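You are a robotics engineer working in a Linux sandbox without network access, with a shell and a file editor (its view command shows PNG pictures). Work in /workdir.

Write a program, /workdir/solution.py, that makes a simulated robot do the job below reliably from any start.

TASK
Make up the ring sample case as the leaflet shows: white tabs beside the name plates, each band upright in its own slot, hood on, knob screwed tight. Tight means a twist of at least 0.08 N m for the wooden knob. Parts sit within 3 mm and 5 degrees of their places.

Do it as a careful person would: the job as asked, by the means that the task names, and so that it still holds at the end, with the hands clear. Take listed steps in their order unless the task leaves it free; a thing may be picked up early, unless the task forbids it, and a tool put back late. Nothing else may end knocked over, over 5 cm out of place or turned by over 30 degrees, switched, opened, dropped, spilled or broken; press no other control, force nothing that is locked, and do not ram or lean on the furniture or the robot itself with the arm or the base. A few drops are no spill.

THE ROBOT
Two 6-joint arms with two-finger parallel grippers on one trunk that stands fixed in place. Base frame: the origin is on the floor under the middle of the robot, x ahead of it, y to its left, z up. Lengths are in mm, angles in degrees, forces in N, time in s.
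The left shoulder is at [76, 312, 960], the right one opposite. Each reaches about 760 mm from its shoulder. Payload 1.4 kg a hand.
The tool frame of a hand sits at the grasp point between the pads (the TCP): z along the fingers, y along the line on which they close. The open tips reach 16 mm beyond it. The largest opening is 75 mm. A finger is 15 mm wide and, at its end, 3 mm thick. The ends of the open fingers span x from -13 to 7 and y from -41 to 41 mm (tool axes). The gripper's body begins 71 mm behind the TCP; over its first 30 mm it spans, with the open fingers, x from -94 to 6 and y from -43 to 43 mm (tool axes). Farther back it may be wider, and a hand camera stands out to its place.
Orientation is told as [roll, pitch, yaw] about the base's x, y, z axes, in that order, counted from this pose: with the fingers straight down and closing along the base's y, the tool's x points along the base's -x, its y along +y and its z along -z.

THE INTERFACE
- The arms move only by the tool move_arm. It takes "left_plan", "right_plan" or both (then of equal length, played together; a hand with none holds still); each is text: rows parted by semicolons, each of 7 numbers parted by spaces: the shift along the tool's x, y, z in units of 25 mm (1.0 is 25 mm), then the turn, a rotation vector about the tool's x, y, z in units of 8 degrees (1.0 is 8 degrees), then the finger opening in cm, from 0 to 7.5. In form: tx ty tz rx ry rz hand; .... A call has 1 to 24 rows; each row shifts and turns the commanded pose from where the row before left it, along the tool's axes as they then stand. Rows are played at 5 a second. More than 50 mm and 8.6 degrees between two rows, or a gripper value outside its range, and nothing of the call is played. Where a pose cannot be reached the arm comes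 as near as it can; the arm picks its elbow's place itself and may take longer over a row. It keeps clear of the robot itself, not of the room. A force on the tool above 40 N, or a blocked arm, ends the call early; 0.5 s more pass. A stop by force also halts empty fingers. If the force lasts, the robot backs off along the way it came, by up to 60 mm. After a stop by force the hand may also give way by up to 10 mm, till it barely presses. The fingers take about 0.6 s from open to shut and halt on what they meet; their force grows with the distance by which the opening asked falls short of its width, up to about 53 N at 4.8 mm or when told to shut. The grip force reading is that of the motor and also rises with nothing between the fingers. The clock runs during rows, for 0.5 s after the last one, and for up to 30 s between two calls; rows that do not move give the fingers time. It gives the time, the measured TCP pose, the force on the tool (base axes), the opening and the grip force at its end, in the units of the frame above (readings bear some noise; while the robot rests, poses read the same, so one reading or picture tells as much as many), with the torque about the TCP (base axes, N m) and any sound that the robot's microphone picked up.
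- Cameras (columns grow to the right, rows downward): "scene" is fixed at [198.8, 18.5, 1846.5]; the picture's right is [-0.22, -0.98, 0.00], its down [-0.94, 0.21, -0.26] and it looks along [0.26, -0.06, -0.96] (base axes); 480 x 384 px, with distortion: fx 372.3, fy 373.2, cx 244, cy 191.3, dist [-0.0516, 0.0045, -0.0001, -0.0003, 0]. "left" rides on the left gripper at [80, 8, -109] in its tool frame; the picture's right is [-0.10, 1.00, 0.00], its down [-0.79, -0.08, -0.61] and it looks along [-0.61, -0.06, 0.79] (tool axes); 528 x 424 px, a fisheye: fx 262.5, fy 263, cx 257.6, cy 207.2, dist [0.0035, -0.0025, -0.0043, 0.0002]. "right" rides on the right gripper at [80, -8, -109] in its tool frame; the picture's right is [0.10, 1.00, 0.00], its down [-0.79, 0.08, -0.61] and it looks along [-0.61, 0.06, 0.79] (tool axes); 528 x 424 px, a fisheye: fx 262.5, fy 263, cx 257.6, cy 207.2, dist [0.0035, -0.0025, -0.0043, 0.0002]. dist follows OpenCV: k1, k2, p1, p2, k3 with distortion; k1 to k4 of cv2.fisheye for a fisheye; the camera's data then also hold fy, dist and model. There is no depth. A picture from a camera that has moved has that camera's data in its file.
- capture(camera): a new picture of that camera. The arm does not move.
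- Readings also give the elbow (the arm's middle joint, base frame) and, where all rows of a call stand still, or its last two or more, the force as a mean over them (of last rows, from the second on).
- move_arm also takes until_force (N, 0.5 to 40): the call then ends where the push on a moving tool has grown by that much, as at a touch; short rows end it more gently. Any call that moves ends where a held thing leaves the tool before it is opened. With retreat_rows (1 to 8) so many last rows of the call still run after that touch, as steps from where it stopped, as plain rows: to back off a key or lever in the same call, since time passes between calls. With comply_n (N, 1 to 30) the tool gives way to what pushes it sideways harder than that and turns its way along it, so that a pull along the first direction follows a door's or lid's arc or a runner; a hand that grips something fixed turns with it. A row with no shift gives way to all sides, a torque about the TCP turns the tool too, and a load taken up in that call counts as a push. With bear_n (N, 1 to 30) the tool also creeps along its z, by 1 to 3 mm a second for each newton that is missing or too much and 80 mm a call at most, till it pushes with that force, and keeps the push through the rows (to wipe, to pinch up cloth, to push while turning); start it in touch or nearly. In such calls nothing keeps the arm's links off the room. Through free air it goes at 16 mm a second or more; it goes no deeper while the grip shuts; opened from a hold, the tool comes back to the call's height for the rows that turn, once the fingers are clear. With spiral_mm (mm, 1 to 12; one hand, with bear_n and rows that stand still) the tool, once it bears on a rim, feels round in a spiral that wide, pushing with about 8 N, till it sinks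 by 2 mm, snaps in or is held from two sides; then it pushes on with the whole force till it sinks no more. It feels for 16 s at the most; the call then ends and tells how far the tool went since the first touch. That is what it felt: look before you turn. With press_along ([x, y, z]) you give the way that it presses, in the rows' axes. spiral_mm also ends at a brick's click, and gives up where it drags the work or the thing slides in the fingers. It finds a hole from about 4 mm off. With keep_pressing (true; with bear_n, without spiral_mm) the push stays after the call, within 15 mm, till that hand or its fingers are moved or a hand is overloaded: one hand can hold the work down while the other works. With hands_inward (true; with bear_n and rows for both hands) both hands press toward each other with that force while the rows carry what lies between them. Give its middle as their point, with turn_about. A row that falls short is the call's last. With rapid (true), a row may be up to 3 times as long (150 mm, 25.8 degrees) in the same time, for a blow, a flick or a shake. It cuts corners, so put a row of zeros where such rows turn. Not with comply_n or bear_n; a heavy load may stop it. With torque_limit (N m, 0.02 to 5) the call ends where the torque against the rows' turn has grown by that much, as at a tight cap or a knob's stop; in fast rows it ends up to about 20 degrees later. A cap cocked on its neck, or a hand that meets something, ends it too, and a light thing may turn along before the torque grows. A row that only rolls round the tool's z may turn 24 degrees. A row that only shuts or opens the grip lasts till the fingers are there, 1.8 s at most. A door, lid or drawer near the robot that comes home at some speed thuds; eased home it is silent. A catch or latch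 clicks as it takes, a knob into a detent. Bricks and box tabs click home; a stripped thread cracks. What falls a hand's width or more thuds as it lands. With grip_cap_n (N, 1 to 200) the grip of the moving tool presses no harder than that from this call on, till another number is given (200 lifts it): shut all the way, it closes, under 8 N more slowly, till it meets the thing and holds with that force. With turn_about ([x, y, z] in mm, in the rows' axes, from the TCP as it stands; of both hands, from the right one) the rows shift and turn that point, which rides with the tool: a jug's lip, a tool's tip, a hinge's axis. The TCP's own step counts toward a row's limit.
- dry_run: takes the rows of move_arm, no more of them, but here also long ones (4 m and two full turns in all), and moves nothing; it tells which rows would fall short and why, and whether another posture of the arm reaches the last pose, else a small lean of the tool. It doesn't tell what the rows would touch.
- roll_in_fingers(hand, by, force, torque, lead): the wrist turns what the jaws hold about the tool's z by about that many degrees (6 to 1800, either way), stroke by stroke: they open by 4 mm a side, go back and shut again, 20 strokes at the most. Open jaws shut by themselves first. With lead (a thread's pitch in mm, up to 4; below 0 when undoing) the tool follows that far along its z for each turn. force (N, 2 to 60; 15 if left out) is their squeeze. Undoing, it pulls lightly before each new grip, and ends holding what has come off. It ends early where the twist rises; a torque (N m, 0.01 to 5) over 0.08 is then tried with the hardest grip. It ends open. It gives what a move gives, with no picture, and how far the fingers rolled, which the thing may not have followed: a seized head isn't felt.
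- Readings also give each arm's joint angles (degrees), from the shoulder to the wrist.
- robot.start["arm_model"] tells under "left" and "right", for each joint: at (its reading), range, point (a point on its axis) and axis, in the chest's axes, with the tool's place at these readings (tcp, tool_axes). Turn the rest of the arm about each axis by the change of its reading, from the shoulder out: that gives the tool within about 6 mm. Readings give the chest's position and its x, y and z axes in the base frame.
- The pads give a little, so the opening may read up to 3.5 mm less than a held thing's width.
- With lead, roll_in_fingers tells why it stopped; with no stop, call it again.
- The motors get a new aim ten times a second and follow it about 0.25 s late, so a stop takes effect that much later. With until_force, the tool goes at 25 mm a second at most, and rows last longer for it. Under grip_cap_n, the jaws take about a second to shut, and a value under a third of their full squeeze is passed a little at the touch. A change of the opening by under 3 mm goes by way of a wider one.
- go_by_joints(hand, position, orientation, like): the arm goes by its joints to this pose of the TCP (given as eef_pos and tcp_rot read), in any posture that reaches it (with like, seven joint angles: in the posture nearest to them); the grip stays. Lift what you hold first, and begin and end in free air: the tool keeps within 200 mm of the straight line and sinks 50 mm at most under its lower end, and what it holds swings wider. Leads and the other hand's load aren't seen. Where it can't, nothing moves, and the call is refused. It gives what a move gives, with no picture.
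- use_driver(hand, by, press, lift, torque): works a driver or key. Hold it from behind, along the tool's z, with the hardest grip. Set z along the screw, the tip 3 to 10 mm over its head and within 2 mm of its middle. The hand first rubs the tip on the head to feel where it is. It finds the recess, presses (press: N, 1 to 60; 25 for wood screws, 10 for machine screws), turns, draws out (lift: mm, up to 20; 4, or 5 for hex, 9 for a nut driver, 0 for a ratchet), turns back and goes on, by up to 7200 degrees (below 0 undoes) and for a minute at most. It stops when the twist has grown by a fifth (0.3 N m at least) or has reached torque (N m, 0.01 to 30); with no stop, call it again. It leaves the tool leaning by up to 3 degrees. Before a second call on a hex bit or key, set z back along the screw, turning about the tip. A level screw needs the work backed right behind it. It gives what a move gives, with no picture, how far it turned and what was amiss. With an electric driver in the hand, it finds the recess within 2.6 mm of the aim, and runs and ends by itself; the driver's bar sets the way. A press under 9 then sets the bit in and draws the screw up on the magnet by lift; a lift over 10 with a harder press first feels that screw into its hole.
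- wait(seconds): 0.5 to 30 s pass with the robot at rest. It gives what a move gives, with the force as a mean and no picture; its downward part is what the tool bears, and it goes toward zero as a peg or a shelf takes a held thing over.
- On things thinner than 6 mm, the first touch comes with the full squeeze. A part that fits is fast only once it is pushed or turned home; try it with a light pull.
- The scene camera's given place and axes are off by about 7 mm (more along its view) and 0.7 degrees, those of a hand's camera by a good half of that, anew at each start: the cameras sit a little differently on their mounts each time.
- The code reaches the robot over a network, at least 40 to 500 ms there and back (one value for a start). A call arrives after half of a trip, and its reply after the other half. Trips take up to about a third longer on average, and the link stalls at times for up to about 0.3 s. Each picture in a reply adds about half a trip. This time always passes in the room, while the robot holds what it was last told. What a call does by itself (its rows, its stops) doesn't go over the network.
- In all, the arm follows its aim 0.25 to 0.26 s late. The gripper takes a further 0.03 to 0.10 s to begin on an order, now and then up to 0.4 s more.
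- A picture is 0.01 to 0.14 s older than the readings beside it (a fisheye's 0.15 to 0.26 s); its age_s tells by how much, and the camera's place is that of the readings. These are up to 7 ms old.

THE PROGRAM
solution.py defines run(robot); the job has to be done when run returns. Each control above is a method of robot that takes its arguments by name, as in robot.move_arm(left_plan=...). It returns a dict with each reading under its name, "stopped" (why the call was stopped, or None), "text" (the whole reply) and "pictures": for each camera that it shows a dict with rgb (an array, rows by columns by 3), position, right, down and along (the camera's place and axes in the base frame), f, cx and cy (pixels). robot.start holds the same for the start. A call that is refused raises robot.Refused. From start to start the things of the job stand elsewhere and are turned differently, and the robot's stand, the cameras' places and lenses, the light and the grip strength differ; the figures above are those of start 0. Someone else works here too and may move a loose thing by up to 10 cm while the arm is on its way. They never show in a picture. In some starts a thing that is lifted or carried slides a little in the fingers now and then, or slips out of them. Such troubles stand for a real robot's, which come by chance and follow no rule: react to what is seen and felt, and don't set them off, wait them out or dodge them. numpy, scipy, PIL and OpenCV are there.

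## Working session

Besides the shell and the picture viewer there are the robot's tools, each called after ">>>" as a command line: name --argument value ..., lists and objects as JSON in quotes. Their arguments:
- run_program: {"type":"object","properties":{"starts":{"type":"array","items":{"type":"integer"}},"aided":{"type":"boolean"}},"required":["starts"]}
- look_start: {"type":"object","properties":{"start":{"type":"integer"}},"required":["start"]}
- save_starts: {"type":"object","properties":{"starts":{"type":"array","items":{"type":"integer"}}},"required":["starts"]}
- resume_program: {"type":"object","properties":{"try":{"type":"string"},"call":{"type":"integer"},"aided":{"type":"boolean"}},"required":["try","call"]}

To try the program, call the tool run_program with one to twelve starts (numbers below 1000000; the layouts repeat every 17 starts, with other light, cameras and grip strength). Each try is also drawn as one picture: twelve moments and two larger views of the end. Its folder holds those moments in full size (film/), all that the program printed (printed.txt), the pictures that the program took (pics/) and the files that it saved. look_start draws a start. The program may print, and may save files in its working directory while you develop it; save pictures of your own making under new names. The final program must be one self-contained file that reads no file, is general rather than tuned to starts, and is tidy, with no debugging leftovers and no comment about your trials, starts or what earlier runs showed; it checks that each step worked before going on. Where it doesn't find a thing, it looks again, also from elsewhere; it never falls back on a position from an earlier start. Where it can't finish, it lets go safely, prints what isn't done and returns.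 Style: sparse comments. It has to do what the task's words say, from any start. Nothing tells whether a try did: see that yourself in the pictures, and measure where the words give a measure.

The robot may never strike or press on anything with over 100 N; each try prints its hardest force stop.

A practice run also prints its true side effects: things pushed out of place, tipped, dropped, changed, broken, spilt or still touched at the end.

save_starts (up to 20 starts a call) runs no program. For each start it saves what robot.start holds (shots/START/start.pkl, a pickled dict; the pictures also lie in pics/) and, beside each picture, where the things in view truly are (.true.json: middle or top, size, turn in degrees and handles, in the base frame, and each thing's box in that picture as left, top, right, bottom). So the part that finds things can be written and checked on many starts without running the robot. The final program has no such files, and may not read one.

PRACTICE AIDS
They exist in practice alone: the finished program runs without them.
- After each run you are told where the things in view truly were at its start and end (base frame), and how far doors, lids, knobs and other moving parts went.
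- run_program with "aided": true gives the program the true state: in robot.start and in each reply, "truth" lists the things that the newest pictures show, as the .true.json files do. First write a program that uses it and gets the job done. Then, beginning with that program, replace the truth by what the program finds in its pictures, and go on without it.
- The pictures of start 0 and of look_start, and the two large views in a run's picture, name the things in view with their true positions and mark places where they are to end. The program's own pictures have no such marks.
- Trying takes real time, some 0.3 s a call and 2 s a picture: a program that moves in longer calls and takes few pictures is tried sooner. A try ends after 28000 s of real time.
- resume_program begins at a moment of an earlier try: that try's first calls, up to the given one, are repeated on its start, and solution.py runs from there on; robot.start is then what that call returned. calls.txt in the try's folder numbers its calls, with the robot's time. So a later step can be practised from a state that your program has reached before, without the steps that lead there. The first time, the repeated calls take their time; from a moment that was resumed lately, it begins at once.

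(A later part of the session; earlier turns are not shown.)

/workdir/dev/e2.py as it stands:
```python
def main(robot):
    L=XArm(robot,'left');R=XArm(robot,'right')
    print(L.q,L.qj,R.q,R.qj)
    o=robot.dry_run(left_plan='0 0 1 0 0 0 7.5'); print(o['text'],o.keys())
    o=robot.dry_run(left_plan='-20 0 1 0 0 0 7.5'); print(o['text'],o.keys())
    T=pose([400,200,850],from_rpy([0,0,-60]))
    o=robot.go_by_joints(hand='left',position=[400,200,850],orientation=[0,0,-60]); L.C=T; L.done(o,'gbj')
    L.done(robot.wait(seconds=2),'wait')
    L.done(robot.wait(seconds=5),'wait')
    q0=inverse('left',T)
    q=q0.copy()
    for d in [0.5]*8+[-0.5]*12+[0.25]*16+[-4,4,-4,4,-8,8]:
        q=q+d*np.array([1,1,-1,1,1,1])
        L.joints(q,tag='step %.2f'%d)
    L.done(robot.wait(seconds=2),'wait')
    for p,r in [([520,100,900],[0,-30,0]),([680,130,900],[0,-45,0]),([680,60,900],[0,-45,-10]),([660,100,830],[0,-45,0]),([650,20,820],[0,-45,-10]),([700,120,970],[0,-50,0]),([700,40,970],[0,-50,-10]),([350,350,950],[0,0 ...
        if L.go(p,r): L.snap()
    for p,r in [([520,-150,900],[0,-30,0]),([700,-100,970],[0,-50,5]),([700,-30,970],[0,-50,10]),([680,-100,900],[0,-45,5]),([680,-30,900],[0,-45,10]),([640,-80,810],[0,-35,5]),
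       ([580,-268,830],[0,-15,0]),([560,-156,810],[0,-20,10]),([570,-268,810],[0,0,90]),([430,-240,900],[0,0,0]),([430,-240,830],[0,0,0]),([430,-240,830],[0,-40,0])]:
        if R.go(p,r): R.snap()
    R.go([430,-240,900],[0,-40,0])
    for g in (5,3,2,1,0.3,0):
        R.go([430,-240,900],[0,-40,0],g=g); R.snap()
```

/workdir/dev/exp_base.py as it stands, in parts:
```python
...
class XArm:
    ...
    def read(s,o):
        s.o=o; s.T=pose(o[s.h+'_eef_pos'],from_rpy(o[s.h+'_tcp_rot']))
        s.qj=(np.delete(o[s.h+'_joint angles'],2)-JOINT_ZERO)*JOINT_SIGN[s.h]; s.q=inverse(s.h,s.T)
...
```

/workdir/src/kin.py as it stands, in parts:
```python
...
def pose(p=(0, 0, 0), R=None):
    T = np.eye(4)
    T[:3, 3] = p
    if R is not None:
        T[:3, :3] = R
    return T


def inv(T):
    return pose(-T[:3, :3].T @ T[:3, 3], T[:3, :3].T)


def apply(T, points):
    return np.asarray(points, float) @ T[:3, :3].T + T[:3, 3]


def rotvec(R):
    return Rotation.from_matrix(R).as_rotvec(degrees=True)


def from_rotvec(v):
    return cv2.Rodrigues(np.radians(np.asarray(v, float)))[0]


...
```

View /workdir/dev/a.png

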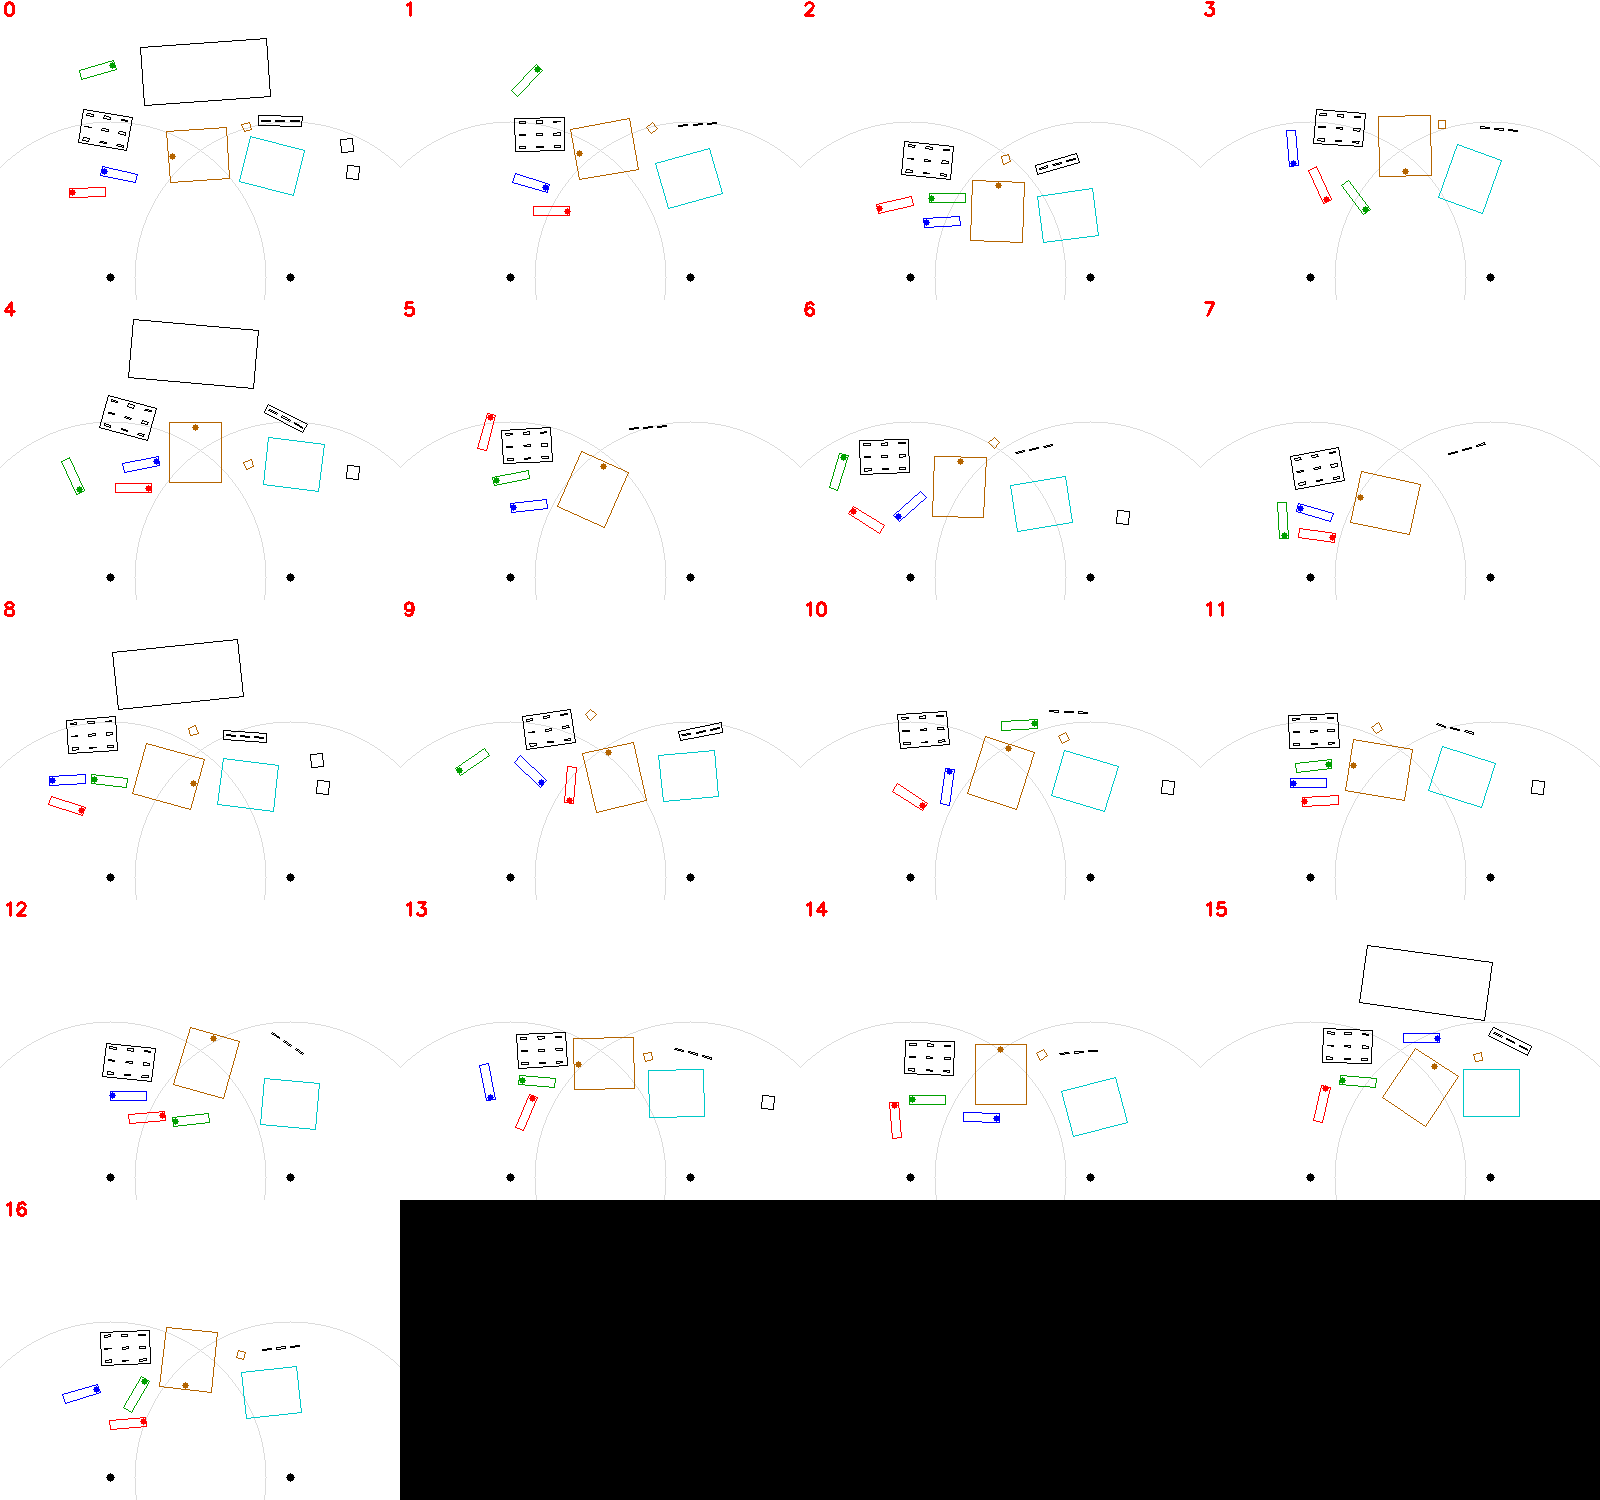

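```bash
cd /workdir; cat > dev/data.py <<'E'
import pickle,glob,json,numpy as np,cv2
np.set_printoptions(precision=2,suppress=True,linewidth=200)
LAY={int(k):v for k,v in json.load(open('/workdir/dev/layouts.json')).items()}
def runlog(s,pat='00[56]'):
    return pickle.load(open(glob.glob(f'/workdir/runs/{pat}_start{s}/log.pkl')[0],'rb'))
def pics(s,tag,pat='00[56]'): return [e for e in runlog(s,pat) if e['kind']=='pic' and (tag is None or e['tag']==tag)]
def sheet(ims,cols,out='/workdir/dev/a.png',sc=1):
    H=max(i.shape[0] for i in ims);W=max(i.shape[1] for i in ims)
    ims=[np.pad(i if i.ndim==3 else np.dstack([i]*3),((0,H-i.shape[0]),(0,W-i.shape[1]),(0,0))) for i in ims]
    while len(ims)%cols: ims.append(ims[0]*0)
    m=np.vstack([np.hstack(ims[i:i+cols]) for i in range(0,len(ims),cols)]).astype(np.uint8)
    if sc!=1: m=cv2.resize(m,None,fx=sc,fy=sc,interpolation=cv2.INTER_AREA if sc<1 else cv2.INTER_CUBIC)
    cv2.imwrite(out,m[:,:,::-1])
E
cd dev; python3 - <<'E'
from data import *
ims=[]
for s in (17,20,22,24,26,31):
    P=pics(s,'survey'); ims+=[P[i]['pic']['rgb'][::-1,::-1] for i in (0,1,5,4)]
sheet(ims,4,sc=0.7)
E
```

```text
(no output)
```

View /workdir/dev/a.png

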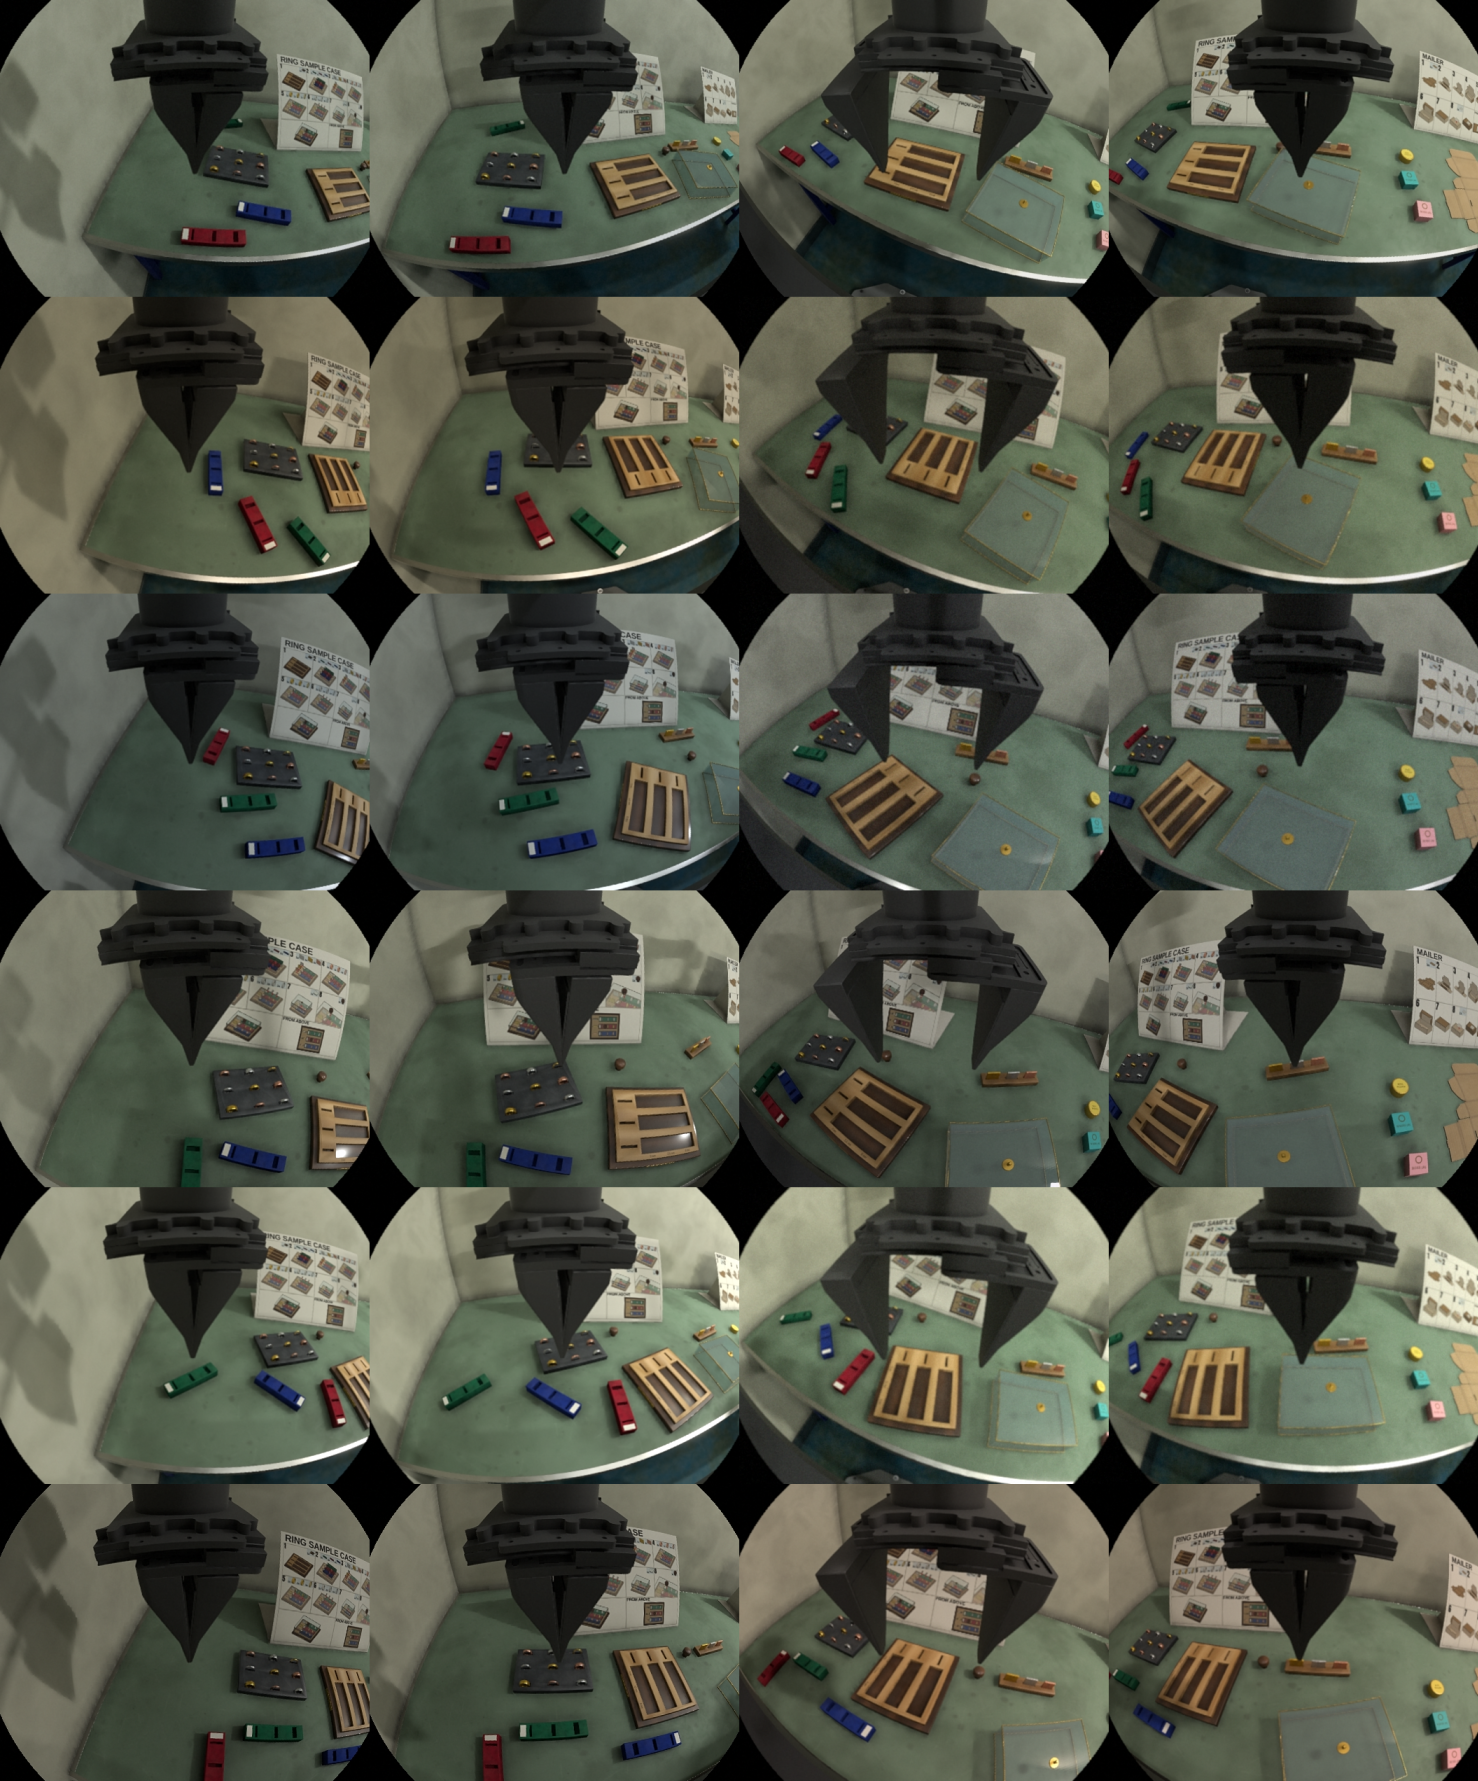

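```bash
cd /workdir/dev; python3 - <<'E'
from data import *
import sys; sys.path.insert(0,'../src')
from kin import *
L=pickle.load(open('../runs/004_start0/log.pkl','rb'))
P=[e for e in L if e['kind']=='pic' and e['h']=='right']
print([e['gap'] for e in P])
op=np.mean([e['pic']['rgb'] for e in P if e['gap']>74],0)
def enh(im,x0,y0,x1,y1,s):
    im=np.clip(255*(im/140.)**0.7,0,255).astype(np.uint8)[y0:y1,x0:x1]
    im=cv2.resize(im,None,fx=s,fy=s,interpolation=cv2.INTER_CUBIC)
    for x in range((x0+19)//20*20,x1,20):
        cv2.putText(im,str(x),(int((x-x0+.5)*s)-10,10),0,.35,(255,0,0),1)
        for y in range((y0+19)//20*20,y1,20):
            cv2.circle(im,(int((x-x0+.5)*s),int((y-y0+.5)*s)),1,(255,0,0),-1)
            cv2.putText(im,str(y),(0,int((y-y0+.5)*s)+4),0,.35,(255,0,0),1)
    return im
a=enh(op,70,155,445,424,3);b=enh(P[-1]['pic']['rgb'],180,155,400,424,3)
sheet([np.hstack([a,b])],1)
d=pickle.load(open('../shots/3/start.pkl','rb'));d5=pickle.load(open('../shots/14/start.pkl','rb'))
sheet([enh(d['pictures']['scene']['rgb'],20,0,240,170,4),enh(d5['pictures']['scene']['rgb']*1.3,180,0,370,170,4)],2,'b.png')
E
```

```text
[75.0, 75.0, 75.0, 75.0, 75.0, 75.0, 75.0, 75.0, 50.1, 30.0, 20.1, 9.9, 2.1, 0.0]
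```

View /workdir/dev/a.png

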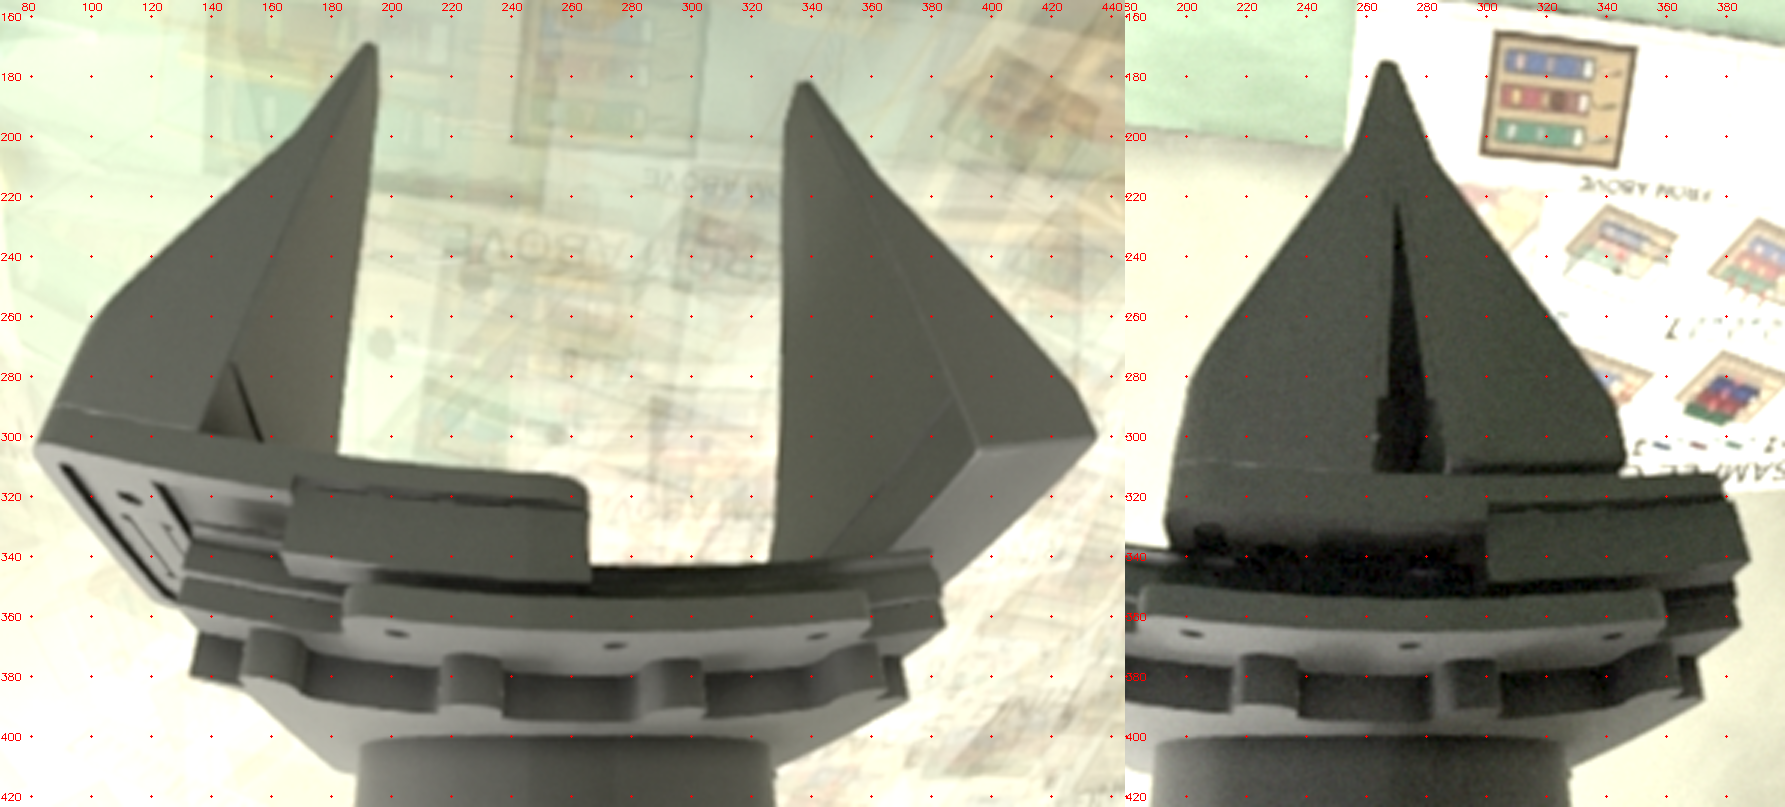

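View /workdir/dev/b.png

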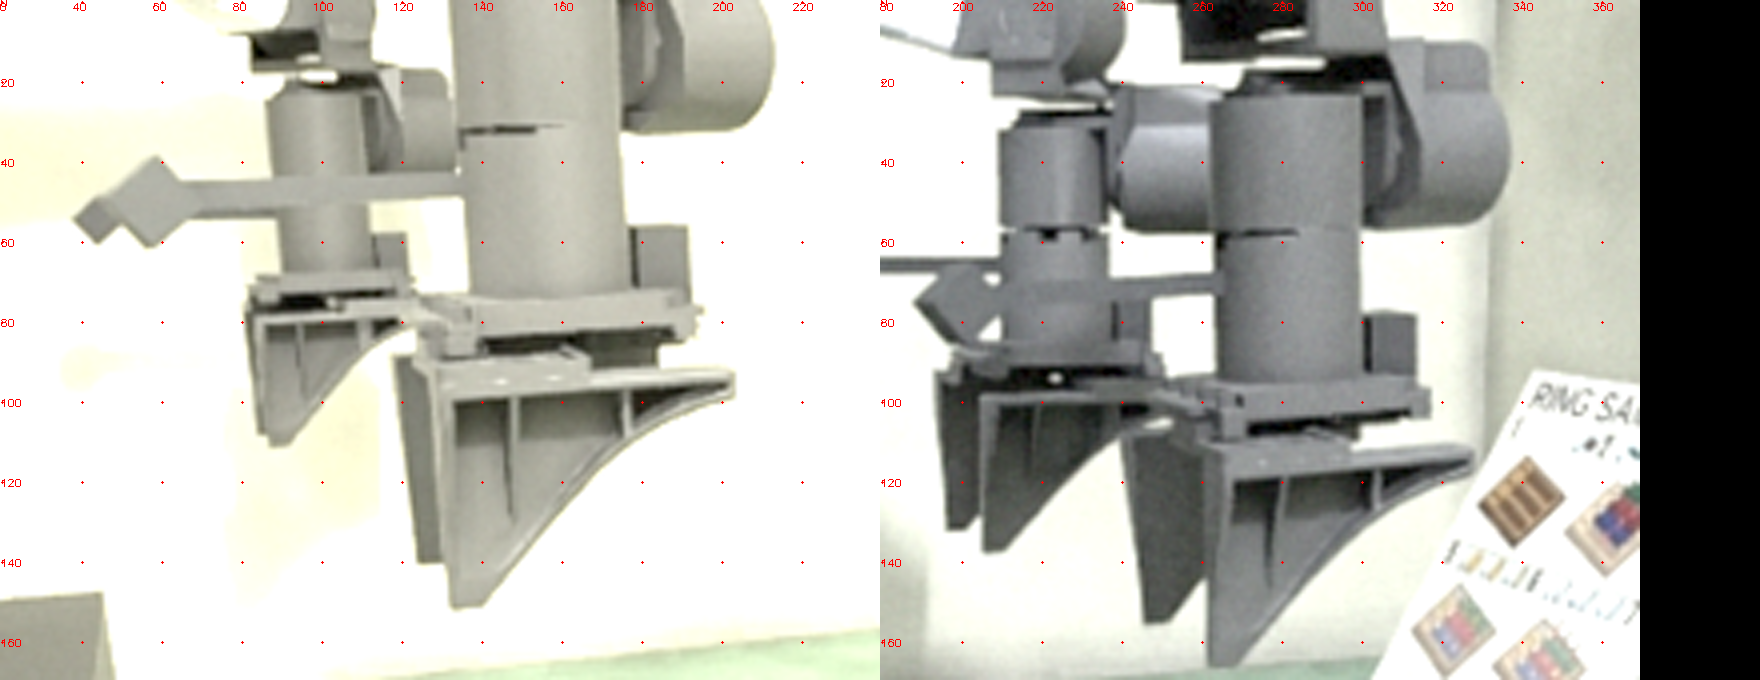

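```bash
cd /workdir; cat > src/cam.py <<'E'


# ---------------------------------------------------------------- pictures

class Picture:
    """One camera frame with its lens model; `reported` is the camera pose that came with it."""

    def __init__(self, data):
        self.rgb = np.asarray(data["rgb"], np.float32)
        self.height, self.width = self.rgb.shape[:2]
        self.focal = np.array([data["f"], data.get("fy", data["f"])], float)
        self.centre = np.array([data["cx"], data["cy"]], float)
        self.dist = np.append(np.asarray(data.get("dist", []), float), np.zeros(5))
        self.fisheye = data.get("model") == "fisheye"
        u, _, vt = np.linalg.svd(np.array([data["right"], data["down"], data["along"]], float).T)
        self.reported = pose(data["position"], u @ vt)
        self.usable = np.zeros((self.height, self.width), np.uint8)
        self.usable[3:-3, 3:-3] = 1
        if self.fisheye:
            v, u = np.indices(self.usable.shape)
            self.usable[np.hypot(u - self.centre[0], v - self.centre[1]) > 1.02 * self.focal[0]] = 0

    def _radial(self, r):
        k, r2 = self.dist, r * r
        if self.fisheye:
            return 1 + r2 * (k[0] + r2 * (k[1] + r2 * (k[2] + r2 * k[3])))
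        return 1 + r2 * (k[0] + r2 * k[1])

    def project(self, P):
        """Pixels of points given in the camera's frame."""
        P = np.asarray(P, float)
        side = np.maximum(np.hypot(P[..., 0], P[..., 1]), 1e-9)
        angle = np.arctan2(side, P[..., 2])
        r = angle if self.fisheye else np.tan(np.minimum(angle, 1.4))
        r = r * self._radial(np.minimum(r, 1.6))
        return P[..., :2] * (r / side)[..., None] * self.focal + self.centre

    def rays(self, pixels):
        xy = (np.asarray(pixels, float) - self.centre) / self.focal
        seen = np.maximum(np.linalg.norm(xy, axis=-1), 1e-9)
        r = seen
        for _ in range(5):
            r = seen / self._radial(np.minimum(r, 1.6))
        angle = r if self.fisheye else np.arctan(r)
        return np.concatenate([xy * (np.sin(angle) / seen)[..., None], np.cos(angle)[..., None]], -1)

    def sample(self, pixels, image=None, how=cv2.INTER_LINEAR):
        image = self.rgb if image is None else image
        pixels = np.asarray(pixels, np.float32)
        flat = pixels.reshape(-1, 2)
        grid = np.pad(flat, ((0, 512 - len(flat) % 512), (0, 0))).reshape(-1, 512, 2)
        values = cv2.remap(image, grid, None, how, borderMode=cv2.BORDER_REPLICATE)
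        return values.reshape((-1,) + image.shape[2:])[:len(flat)].reshape(pixels.shape[:-1] + image.shape[2:])

    def sees(self, pixels):
        return self.sample(pixels, self.usable, cv2.INTER_NEAREST) > 0

    def profiles(self, pixels, normals, reach):
        """Colours across edges, at half-pixel steps up to `reach` pixels to either side."""
        steps = np.arange(-2 * reach, 2 * reach + 1) / 2.0
        along = normals[:, ::-1] * [1, -1]
        grid = pixels[:, None, None] + steps[:, None, None] * normals[:, None, None] \
            + np.array([-1.2, 0, 1.2])[:, None] * along[:, None, None]
        return steps, self.sample(grid, how=cv2.INTER_CUBIC).mean(2)


def peaks(steps, response, count):
    """Offsets and heights of the strongest local maxima in each row."""
    a, b, c = response[:, :-2], response[:, 1:-1], response[:, 2:]
    height = np.where((b > a) & (b >= c), b, 0)
    best = np.argsort(-height, axis=1)[:, :count]
    a, b, c, height = (np.take_along_axis(v, best, 1) for v in (a, b, c, height))
    fine = np.clip(0.5 * (a - c) / np.minimum(a - 2 * b + c, -1e-6), -0.5, 0.5)
    return steps[best + 1] + fine * (steps[1] - steps[0]), height


def slope(profile):
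    return 2 * ndimage.gaussian_filter1d(profile, 1.4, axis=1, order=1, mode="nearest")


def twist(x):
    return pose(x[:3], from_rotvec(x[3:]))


def edge_geometry(picture, P, tangents):
    """Pixels and unit normals of edge points, and the normal's pixel shift per mm of the point."""
    pixels = picture.project(P)
    J = np.stack([picture.project(P + 0.05 * e) - pixels for e in np.eye(3)], -1) / 0.05
    t = np.einsum("nij,nj->ni", J, tangents)
    normals = t[:, ::-1] * [1, -1] / np.maximum(np.linalg.norm(t, axis=1), 1e-9)[:, None]
    return pixels, normals, np.einsum("ni,nij->nj", normals, J)
E
cat > dev/lib.py <<'E'
import os
from data import *
for _f in ('kin','cam','grip','shapes','fit','find','world','plan','arm','job'):
    _p=f'/workdir/src/{_f}.py'
    if os.path.exists(_p): exec(compile(open(_p).read(),_p,'exec'))
E
cd dev; cat > fing.py <<'E'
from lib import *
def nominal(h):
    s=1 if h=='left' else -1
    return pose([80,8*s,-110],from_rotvec([-28.42,-31.35,91.79] if h=='left' else [-30.54,-27.70,81.13]))
L=pickle.load(open('../runs/004_start0/log.pkl','rb'))
P=[e for e in L if e['kind']=='pic' and e['h']=='right']
pc=Picture(P[0]['pic']);M=nominal('right')
def bp(px,axis,val):
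    d=M[:3,:3]@pc.rays(px);t=(val-M[axis,3])/d[axis];return M[:3,3]+t*d
for px in [(194,168.5),(195.5,183),(182,306)]: print(bp(px,1,-37.5))
for px in [(335,182),(331,195),(328,330)]: print(bp(px,1,37.5))
for px in [(190,169),(168,200),(102,259),(81,305),(341,182),(361,212),(426,280),(435,299)]: print(bp(px,0,6))
for e in P[:4]: print((inv(e['T'])@Picture(e['pic']).reported)[:3,3])
# tip pixel scatter
for h in ('left','right'):
  for s in range(17,34):
    E=[e for e in pics(s,None) if e['cam']==h]
    m=np.array([(inv(e['T'])@Picture(e['pic']).reported)[:3,3] for e in E])
    if s<20: print(h,s,m.mean(0),m.std(0),[e['gap'] for e in E])
E
python3 fing.py
```

```text
[  4.18 -37.5   20.39]
[ -7.41 -37.5   22.9 ]
[-48.95 -37.5  -37.01]
[15.75 37.5  -0.84]
[ 7.65 37.5  -0.77]
[-33.74  37.5  -55.33]
[  6.   -38.94  16.41]
[  6.   -43.32 -13.61]
[  6.   -60.29 -53.47]
[  6.   -60.18 -74.7 ]
[ 6.   48.42 16.48]
[  6.    52.15 -11.18]
[  6.    71.22 -55.35]
[  6.    71.4  -65.44]
[  78.8    -3.68 -108.96]
[  78.53   -7.37 -111.04]
[  81.73   -7.89 -112.1 ]
[  79.13   -5.42 -108.47]
left 17 [  79.04    7.59 -109.38] [1.35 2.44 0.92] [0.0, 0.0, 74.5, 74.5, 49.5, 29.6, 19.5, 9.4, 0.0]
left 18 [  80.32    5.79 -109.49] [0.99 2.62 0.64] [0.0, 0.0, 75.1, 75.1, 50.0, 30.0, 20.0, 10.0, 0.0]
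left 19 [  78.68    8.49 -109.59] [0.78 1.77 0.69] [0.0, 0.0, 74.7, 74.7, 49.8, 29.6, 19.8, 9.3, 0.0]
right 17 [  79.67   -7.51 -110.3 ] [0.7  2.15 0.96] [0.0, 0.0, 74.9, 74.9, 49.9, 30.0, 19.9, 10.1, 0.0]
right 18 [  79.52   -7.86 -109.62] [0.89 3.07 0.98] [0.0, 0.0, 74.8, 74.8, 49.7, 29.7, 19.7, 9.7, 0.0]
right 19 [  80.02   -7.53 -110.51] [0.34 1.04 0.31] [0.0, 0.0, 74.3, 74.3, 50.4, 30.2, 20.3, 10.3, 0.0]
```

```bash
cd /workdir; cat > src/grip.py <<'E'


# ----------------------------------------------------------------- gripper
# Outline of a finger as its camera sees it: tool x, distance from the pad, tool z.

FINGER_OUTLINE = np.array([[-40, 1, -42], [-5, 0, 8], [6, 0, 12], [6, 2.5, 12], [6, 9, -12], [6, 27, -54.0]])
CAMERA_MOUNT = {"left": pose([80, 8, -110], from_rotvec([-28.42, -31.35, 91.79])),
                "right": pose([80, -8, -110], from_rotvec([-30.54, -27.70, 81.13]))}


def finger_edges(gap, outline=FINGER_OUTLINE):
    points, tangents = [], []
    for side in (1, -1):
        corners = (outline + [0, gap / 2, 0]) * [1, side, 1]
        for k, count in enumerate((16, 2, 1, 6, 14)):
            if k > 1 or gap > 45:
                t = (np.arange(count)[:, None] + 1) / (count + 1)
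                points.append(corners[k] + t * (corners[k + 1] - corners[k]))
                tangents.append(np.tile(side * (corners[k] - corners[k + 1]), (count, 1)))
    return np.vstack(points), np.vstack(tangents)


def finger_matches(picture, mount, reach, outline=FINGER_OUTLINE):
    points, tangents = finger_edges(picture.gap, outline)
    P = apply(inv(mount), points)
    pixels, normals, J = edge_geometry(picture, P, tangents @ mount[:3, :3])
    steps, profile = picture.profiles(pixels, normals, reach)
    green = profile[..., 1]
    dark = np.median(picture.sample(pixels - 6 * normals)[:, 1])
    from_finger = np.roll(green, 4, axis=1) < 1.6 * dark + 10
    offset, height = peaks(steps, slope(green) * (0.1 + from_finger), 1)
    near = np.abs(steps - offset) < 1.3
    offset, height = peaks(steps, np.where(near, slope(green), -1.0), 1)
    return pixels, normals, np.hstack([J, np.radians(np.cross(P, J))]), offset[:, 0], height[:, 0]


def find_mount(side, pictures):
    """Where the camera sits on the hand, from the fingers' outline in its pictures."""
    mount = CAMERA_MOUNT[side]
    for span, step, width in ((12, 1.5, 3.0), (2, 0.5, 1.5)):
        line = np.arange(-span, span + 0.1, step)
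        shifts = np.stack(np.meshgrid(line, line, line), -1).reshape(-1, 3)
        score = 0
        for picture in pictures:
            points, tangents = finger_edges(picture.gap)
            P = apply(inv(mount), points)
            normals = edge_geometry(picture, P, tangents @ mount[:3, :3])[1]
            pixels = picture.project(P - shifts[:, None])
            green = np.log(picture.rgb[..., 1] + 10)
            inside = picture.sample(pixels - width * normals, green)
            contrast = picture.sample(pixels + width * normals, green) - inside
            score = score + np.clip(contrast, -0.3, 0.6).sum(1)
        mount = mount @ pose(shifts[np.argmax(score)])
    stiffness = np.diag(1 / np.array([4, 4, 4, 0.3, 0.3, 0.3]) ** 2)
    for scale in (2, 1, 0.5, 0.4, 0.4):
        away = inv(CAMERA_MOUNT[side]) @ mount
        H, g = stiffness.copy(), -stiffness @ np.append(away[:3, 3], rotvec(away[:3, :3]))
        for picture in pictures:
            _, _, J, offset, height = finger_matches(picture, mount, 5)
            weight = 2 * (height > 3) / (1 + (offset / scale) ** 2) ** 2
            H += J.T @ (J * weight[:, None])
            g -= J.T @ (offset * weight)
        mount = mount @ twist(np.linalg.solve(H, g))
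    return mount
E
cd dev; cat > fing.py <<'E'
from lib import *
import time
S=[]
for h in ('left','right'):
  for s in range(17,34):
    ps=[]
    for e in pics(s,None):
        if e['cam']==h:
            p=Picture(e['pic']);p.gap=e['gap'];ps.append(p)
    t=time.time();M=find_mount(h,ps[2:5]);S.append([h,s,ps,M])
O=FINGER_OUTLINE.copy()
for it in range(7):
    sc=[3,2,1,.7,.5,.4,.4][it]
    n=18+6*len(S);H=np.zeros((n,n));g=np.zeros(n);res=[]
    H[:18,:18]+=np.eye(18)/5**2; g[:18]-=(O-FINGER_OUTLINE).ravel()/5**2
    for i,(h,s,ps,M) in enumerate(S):
        ix=np.r_[0:18,18+6*i:24+6*i]
        st=1/np.array([2.5,2.5,2.5,.25,.25,.25])**2;aw=inv(CAMERA_MOUNT[h])@M
        H[ix[18:],ix[18:]]+=st;g[ix[18:]]-=st*np.append(aw[:3,3],rotvec(aw[:3,:3]))
        for p in ps:
            px,nm,J,off,ht=finger_matches(p,M,6 if it<2 else 4,O)
            JO=np.stack([((p.project(apply(inv(M),finger_edges(p.gap,O+0.01*e.reshape(6,3))[0]))-px)*nm).sum(1)/0.01 for e in np.eye(18)],1)
            JJ=np.hstack([JO,-J]);w=2*(ht>3)/(1+(off/sc)**2)**2
            H[np.ix_(ix,ix)]+=JJ.T@(JJ*w[:,None]);g[ix]+=JJ.T@(off*w)
            if p.gap>45: res.append(off)
    d=np.linalg.solve(H,g);O+=d[:18].reshape(6,3)
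    for i in range(len(S)): S[i][3]=S[i][3]@twist(d[18+6*i:24+6*i])
    print(it,np.median(np.abs(res)))
print(O);print(np.median(res,0))
X=np.array([np.append((inv(CAMERA_MOUNT[h])@M)[:3,3],rotvec((inv(CAMERA_MOUNT[h])@M)[:3,:3])) for h,s,ps,M in S]);print(X.mean(0),X.std(0),np.linalg.norm(X[:,:3],axis=1))
ims=[]
for h,s,ps,M in S[3::9]:
    p=ps[2];im=cv2.resize(p.rgb,None,fx=3,fy=3,interpolation=cv2.INTER_CUBIC)*1.5
    for x in finger_matches(p,M,4,O)[0]: cv2.circle(im,(int(x[0]*3+1.5),int(x[1]*3+1.5)),1,(255,0,0),-1)
    ims.append(np.clip(im[450:900,400:1200],0,255))
sheet(ims,2)
E
python3 fing.py
```

```text
0 2.9373171385377645
1 2.990128892008215
2 1.994609541958198
3 2.043797282502055
4 2.065251410007477
5 2.035385264083743
6 2.0125229516997933
[[-32.84   0.09 -46.41]
 [ -0.59  -0.73   5.06]
 [ 11.06  -0.52   9.77]
 [  7.64   3.93  10.2 ]
 [ 10.8    8.66 -16.4 ]
 [  9.11  26.97 -54.13]]
[-0.47  0.53 -0.5  -0.3  -0.72 -0.17 -0.35  0.41 -0.47 -0.04 -0.61  0.37  0.01 -0.58 -0.31 -0.96 -0.1  -0.71 -0.07 -0.15 -0.05 -0.98 -0.96 -0.43  0.2  -0.13 -0.42 -0.9  -0.7  -0.51 -0.58  0.05 -0.41
 -0.07 -0.37 -1.2  -0.43 -0.09 -0.78  1.04  0.13 -0.03 -0.9  -0.99 -0.48 -0.22 -0.1   0.21 -0.35 -0.58 -0.01 -0.97 -0.2  -0.23 -0.75 -0.99 -0.99 -0.64 -0.44  0.19 -0.04 -0.82 -0.26 -0.65 -0.36 -0.39
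 -0.41 -0.26 -0.23 -0.27 -0.39 -0.95 -0.56  0.06 -0.4   0.12  0.42  0.4 ]
[-0.33  0.13  0.29 -0.   -0.02  0.  ] [9.73 5.99 3.08 0.12 0.21 0.07] [ 7.3  10.4  13.45 11.68 12.02 11.51 13.53 13.68 16.22  8.17 12.7  12.45 11.87  8.15 13.48 11.52 15.28 12.34 12.87  8.73 12.73 16.26  6.42  9.31 11.71  8.7   7.76 12.79  9.73 11.9  16.75  4.21 13.2
 12.07]
```

View /workdir/dev/a.png

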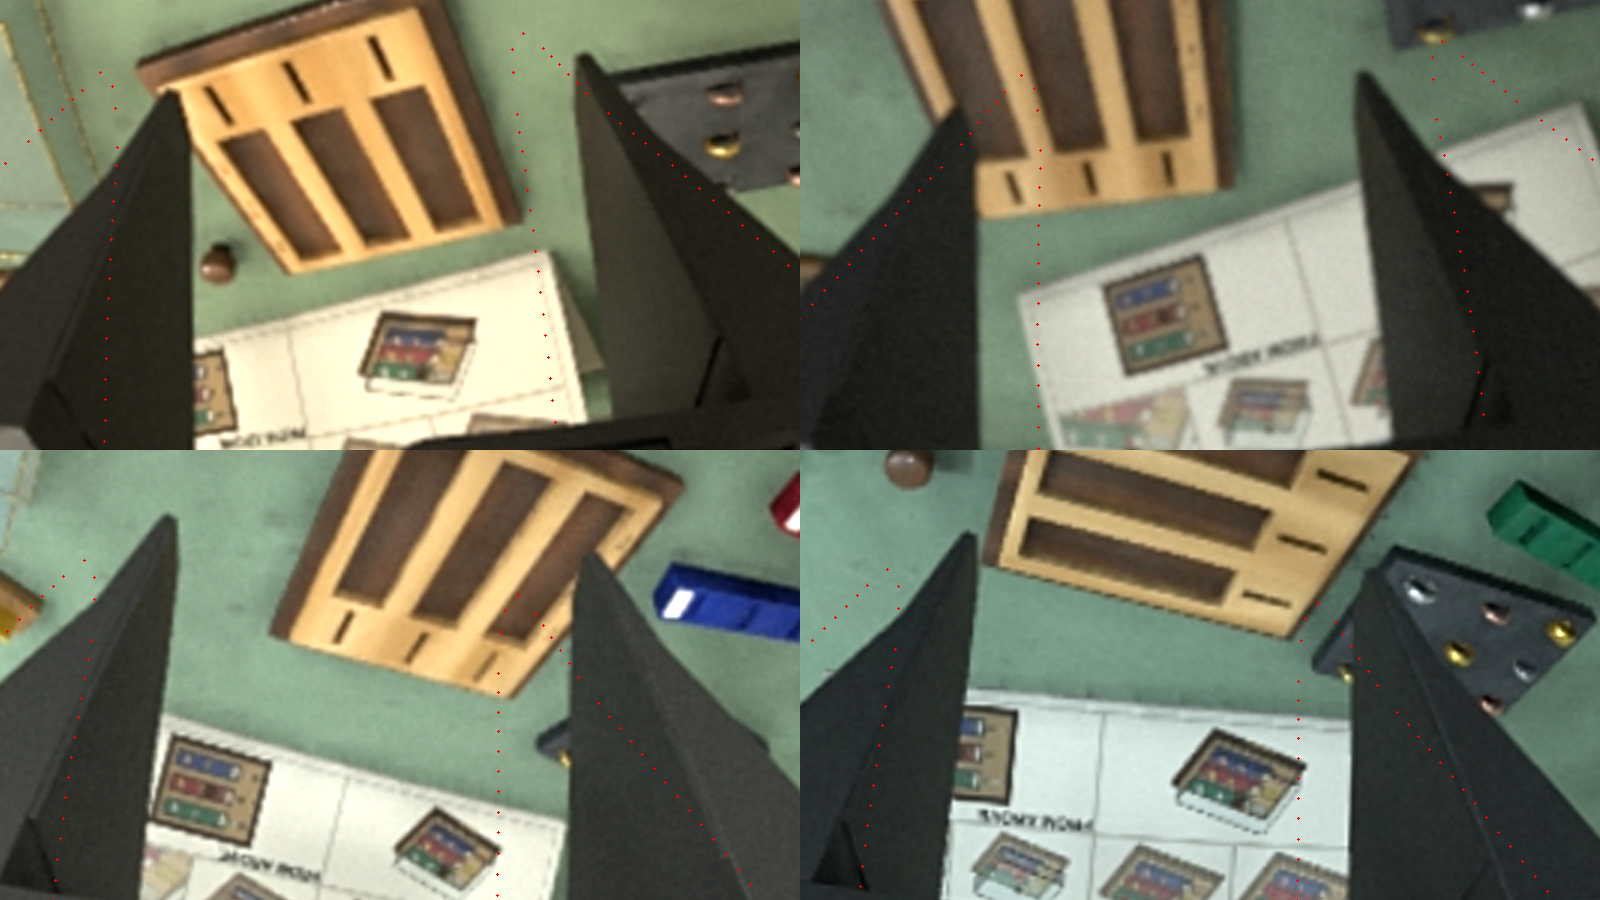

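```bash
cd /workdir/dev; sed -i 's/side \* (corners\[k\] - corners\[k + 1\])/side * (corners[k + 1] - corners[k])/' ../src/grip.py; sed -i 's/sheet(ims,2)/sheet(ims,2,sc=0.8)/' fing.py; python3 fing.py
```

```text
0 0.503291032393463
1 0.2641899213194847
2 0.2204035222530365
3 0.20146741718053818
4 0.1773357316851616
5 0.16176311671733856
6 0.15673170238733292
[[-48.46   2.07 -33.96]
 [ -5.26  -0.77  12.31]
 [  7.6    0.12  15.08]
 [  9.12   1.13  11.51]
 [  6.63   7.48 -12.2 ]
 [  6.61  25.26 -54.82]]
[ 0.01 -0.04 -0.05  0.03  0.02  0.05  0.09  0.08  0.12  0.17  0.18  0.22  0.12 -0.11 -0.41 -0.64 -0.02 -0.09 -0.9   0.08  0.09  0.05  0.04  0.01 -0.   -0.02 -0.03  0.01 -0.01 -0.   -0.01 -0.    0.02
  0.05  0.05  0.03  0.04 -0.18 -1.17 -0.21 -0.12 -0.08 -0.08 -0.05  0.01  0.01  0.03  0.09  0.12  0.14  0.21  0.09 -0.15 -0.37 -0.63 -0.    0.04 -0.76  0.07  0.05 -0.02 -0.04 -0.06 -0.05 -0.04 -0.06
 -0.03 -0.05 -0.01  0.01 -0.01  0.01  0.02  0.01  0.    0.01 -0.16 -1.38]
[ 0.32  0.06 -0.08 -0.    0.09  0.  ] [2.26 1.96 5.94 0.16 0.17 0.23] [ 7.29  3.85  2.41  1.69  9.55  8.13  2.61  2.61  3.29  3.46  9.02  5.09  3.28  5.21  3.69  6.27 14.96  3.92  7.92  4.38  6.01  4.19  8.02 11.72  2.46  5.59  5.21 13.45  3.65  7.87  4.54  4.86  7.78
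  6.21]
```

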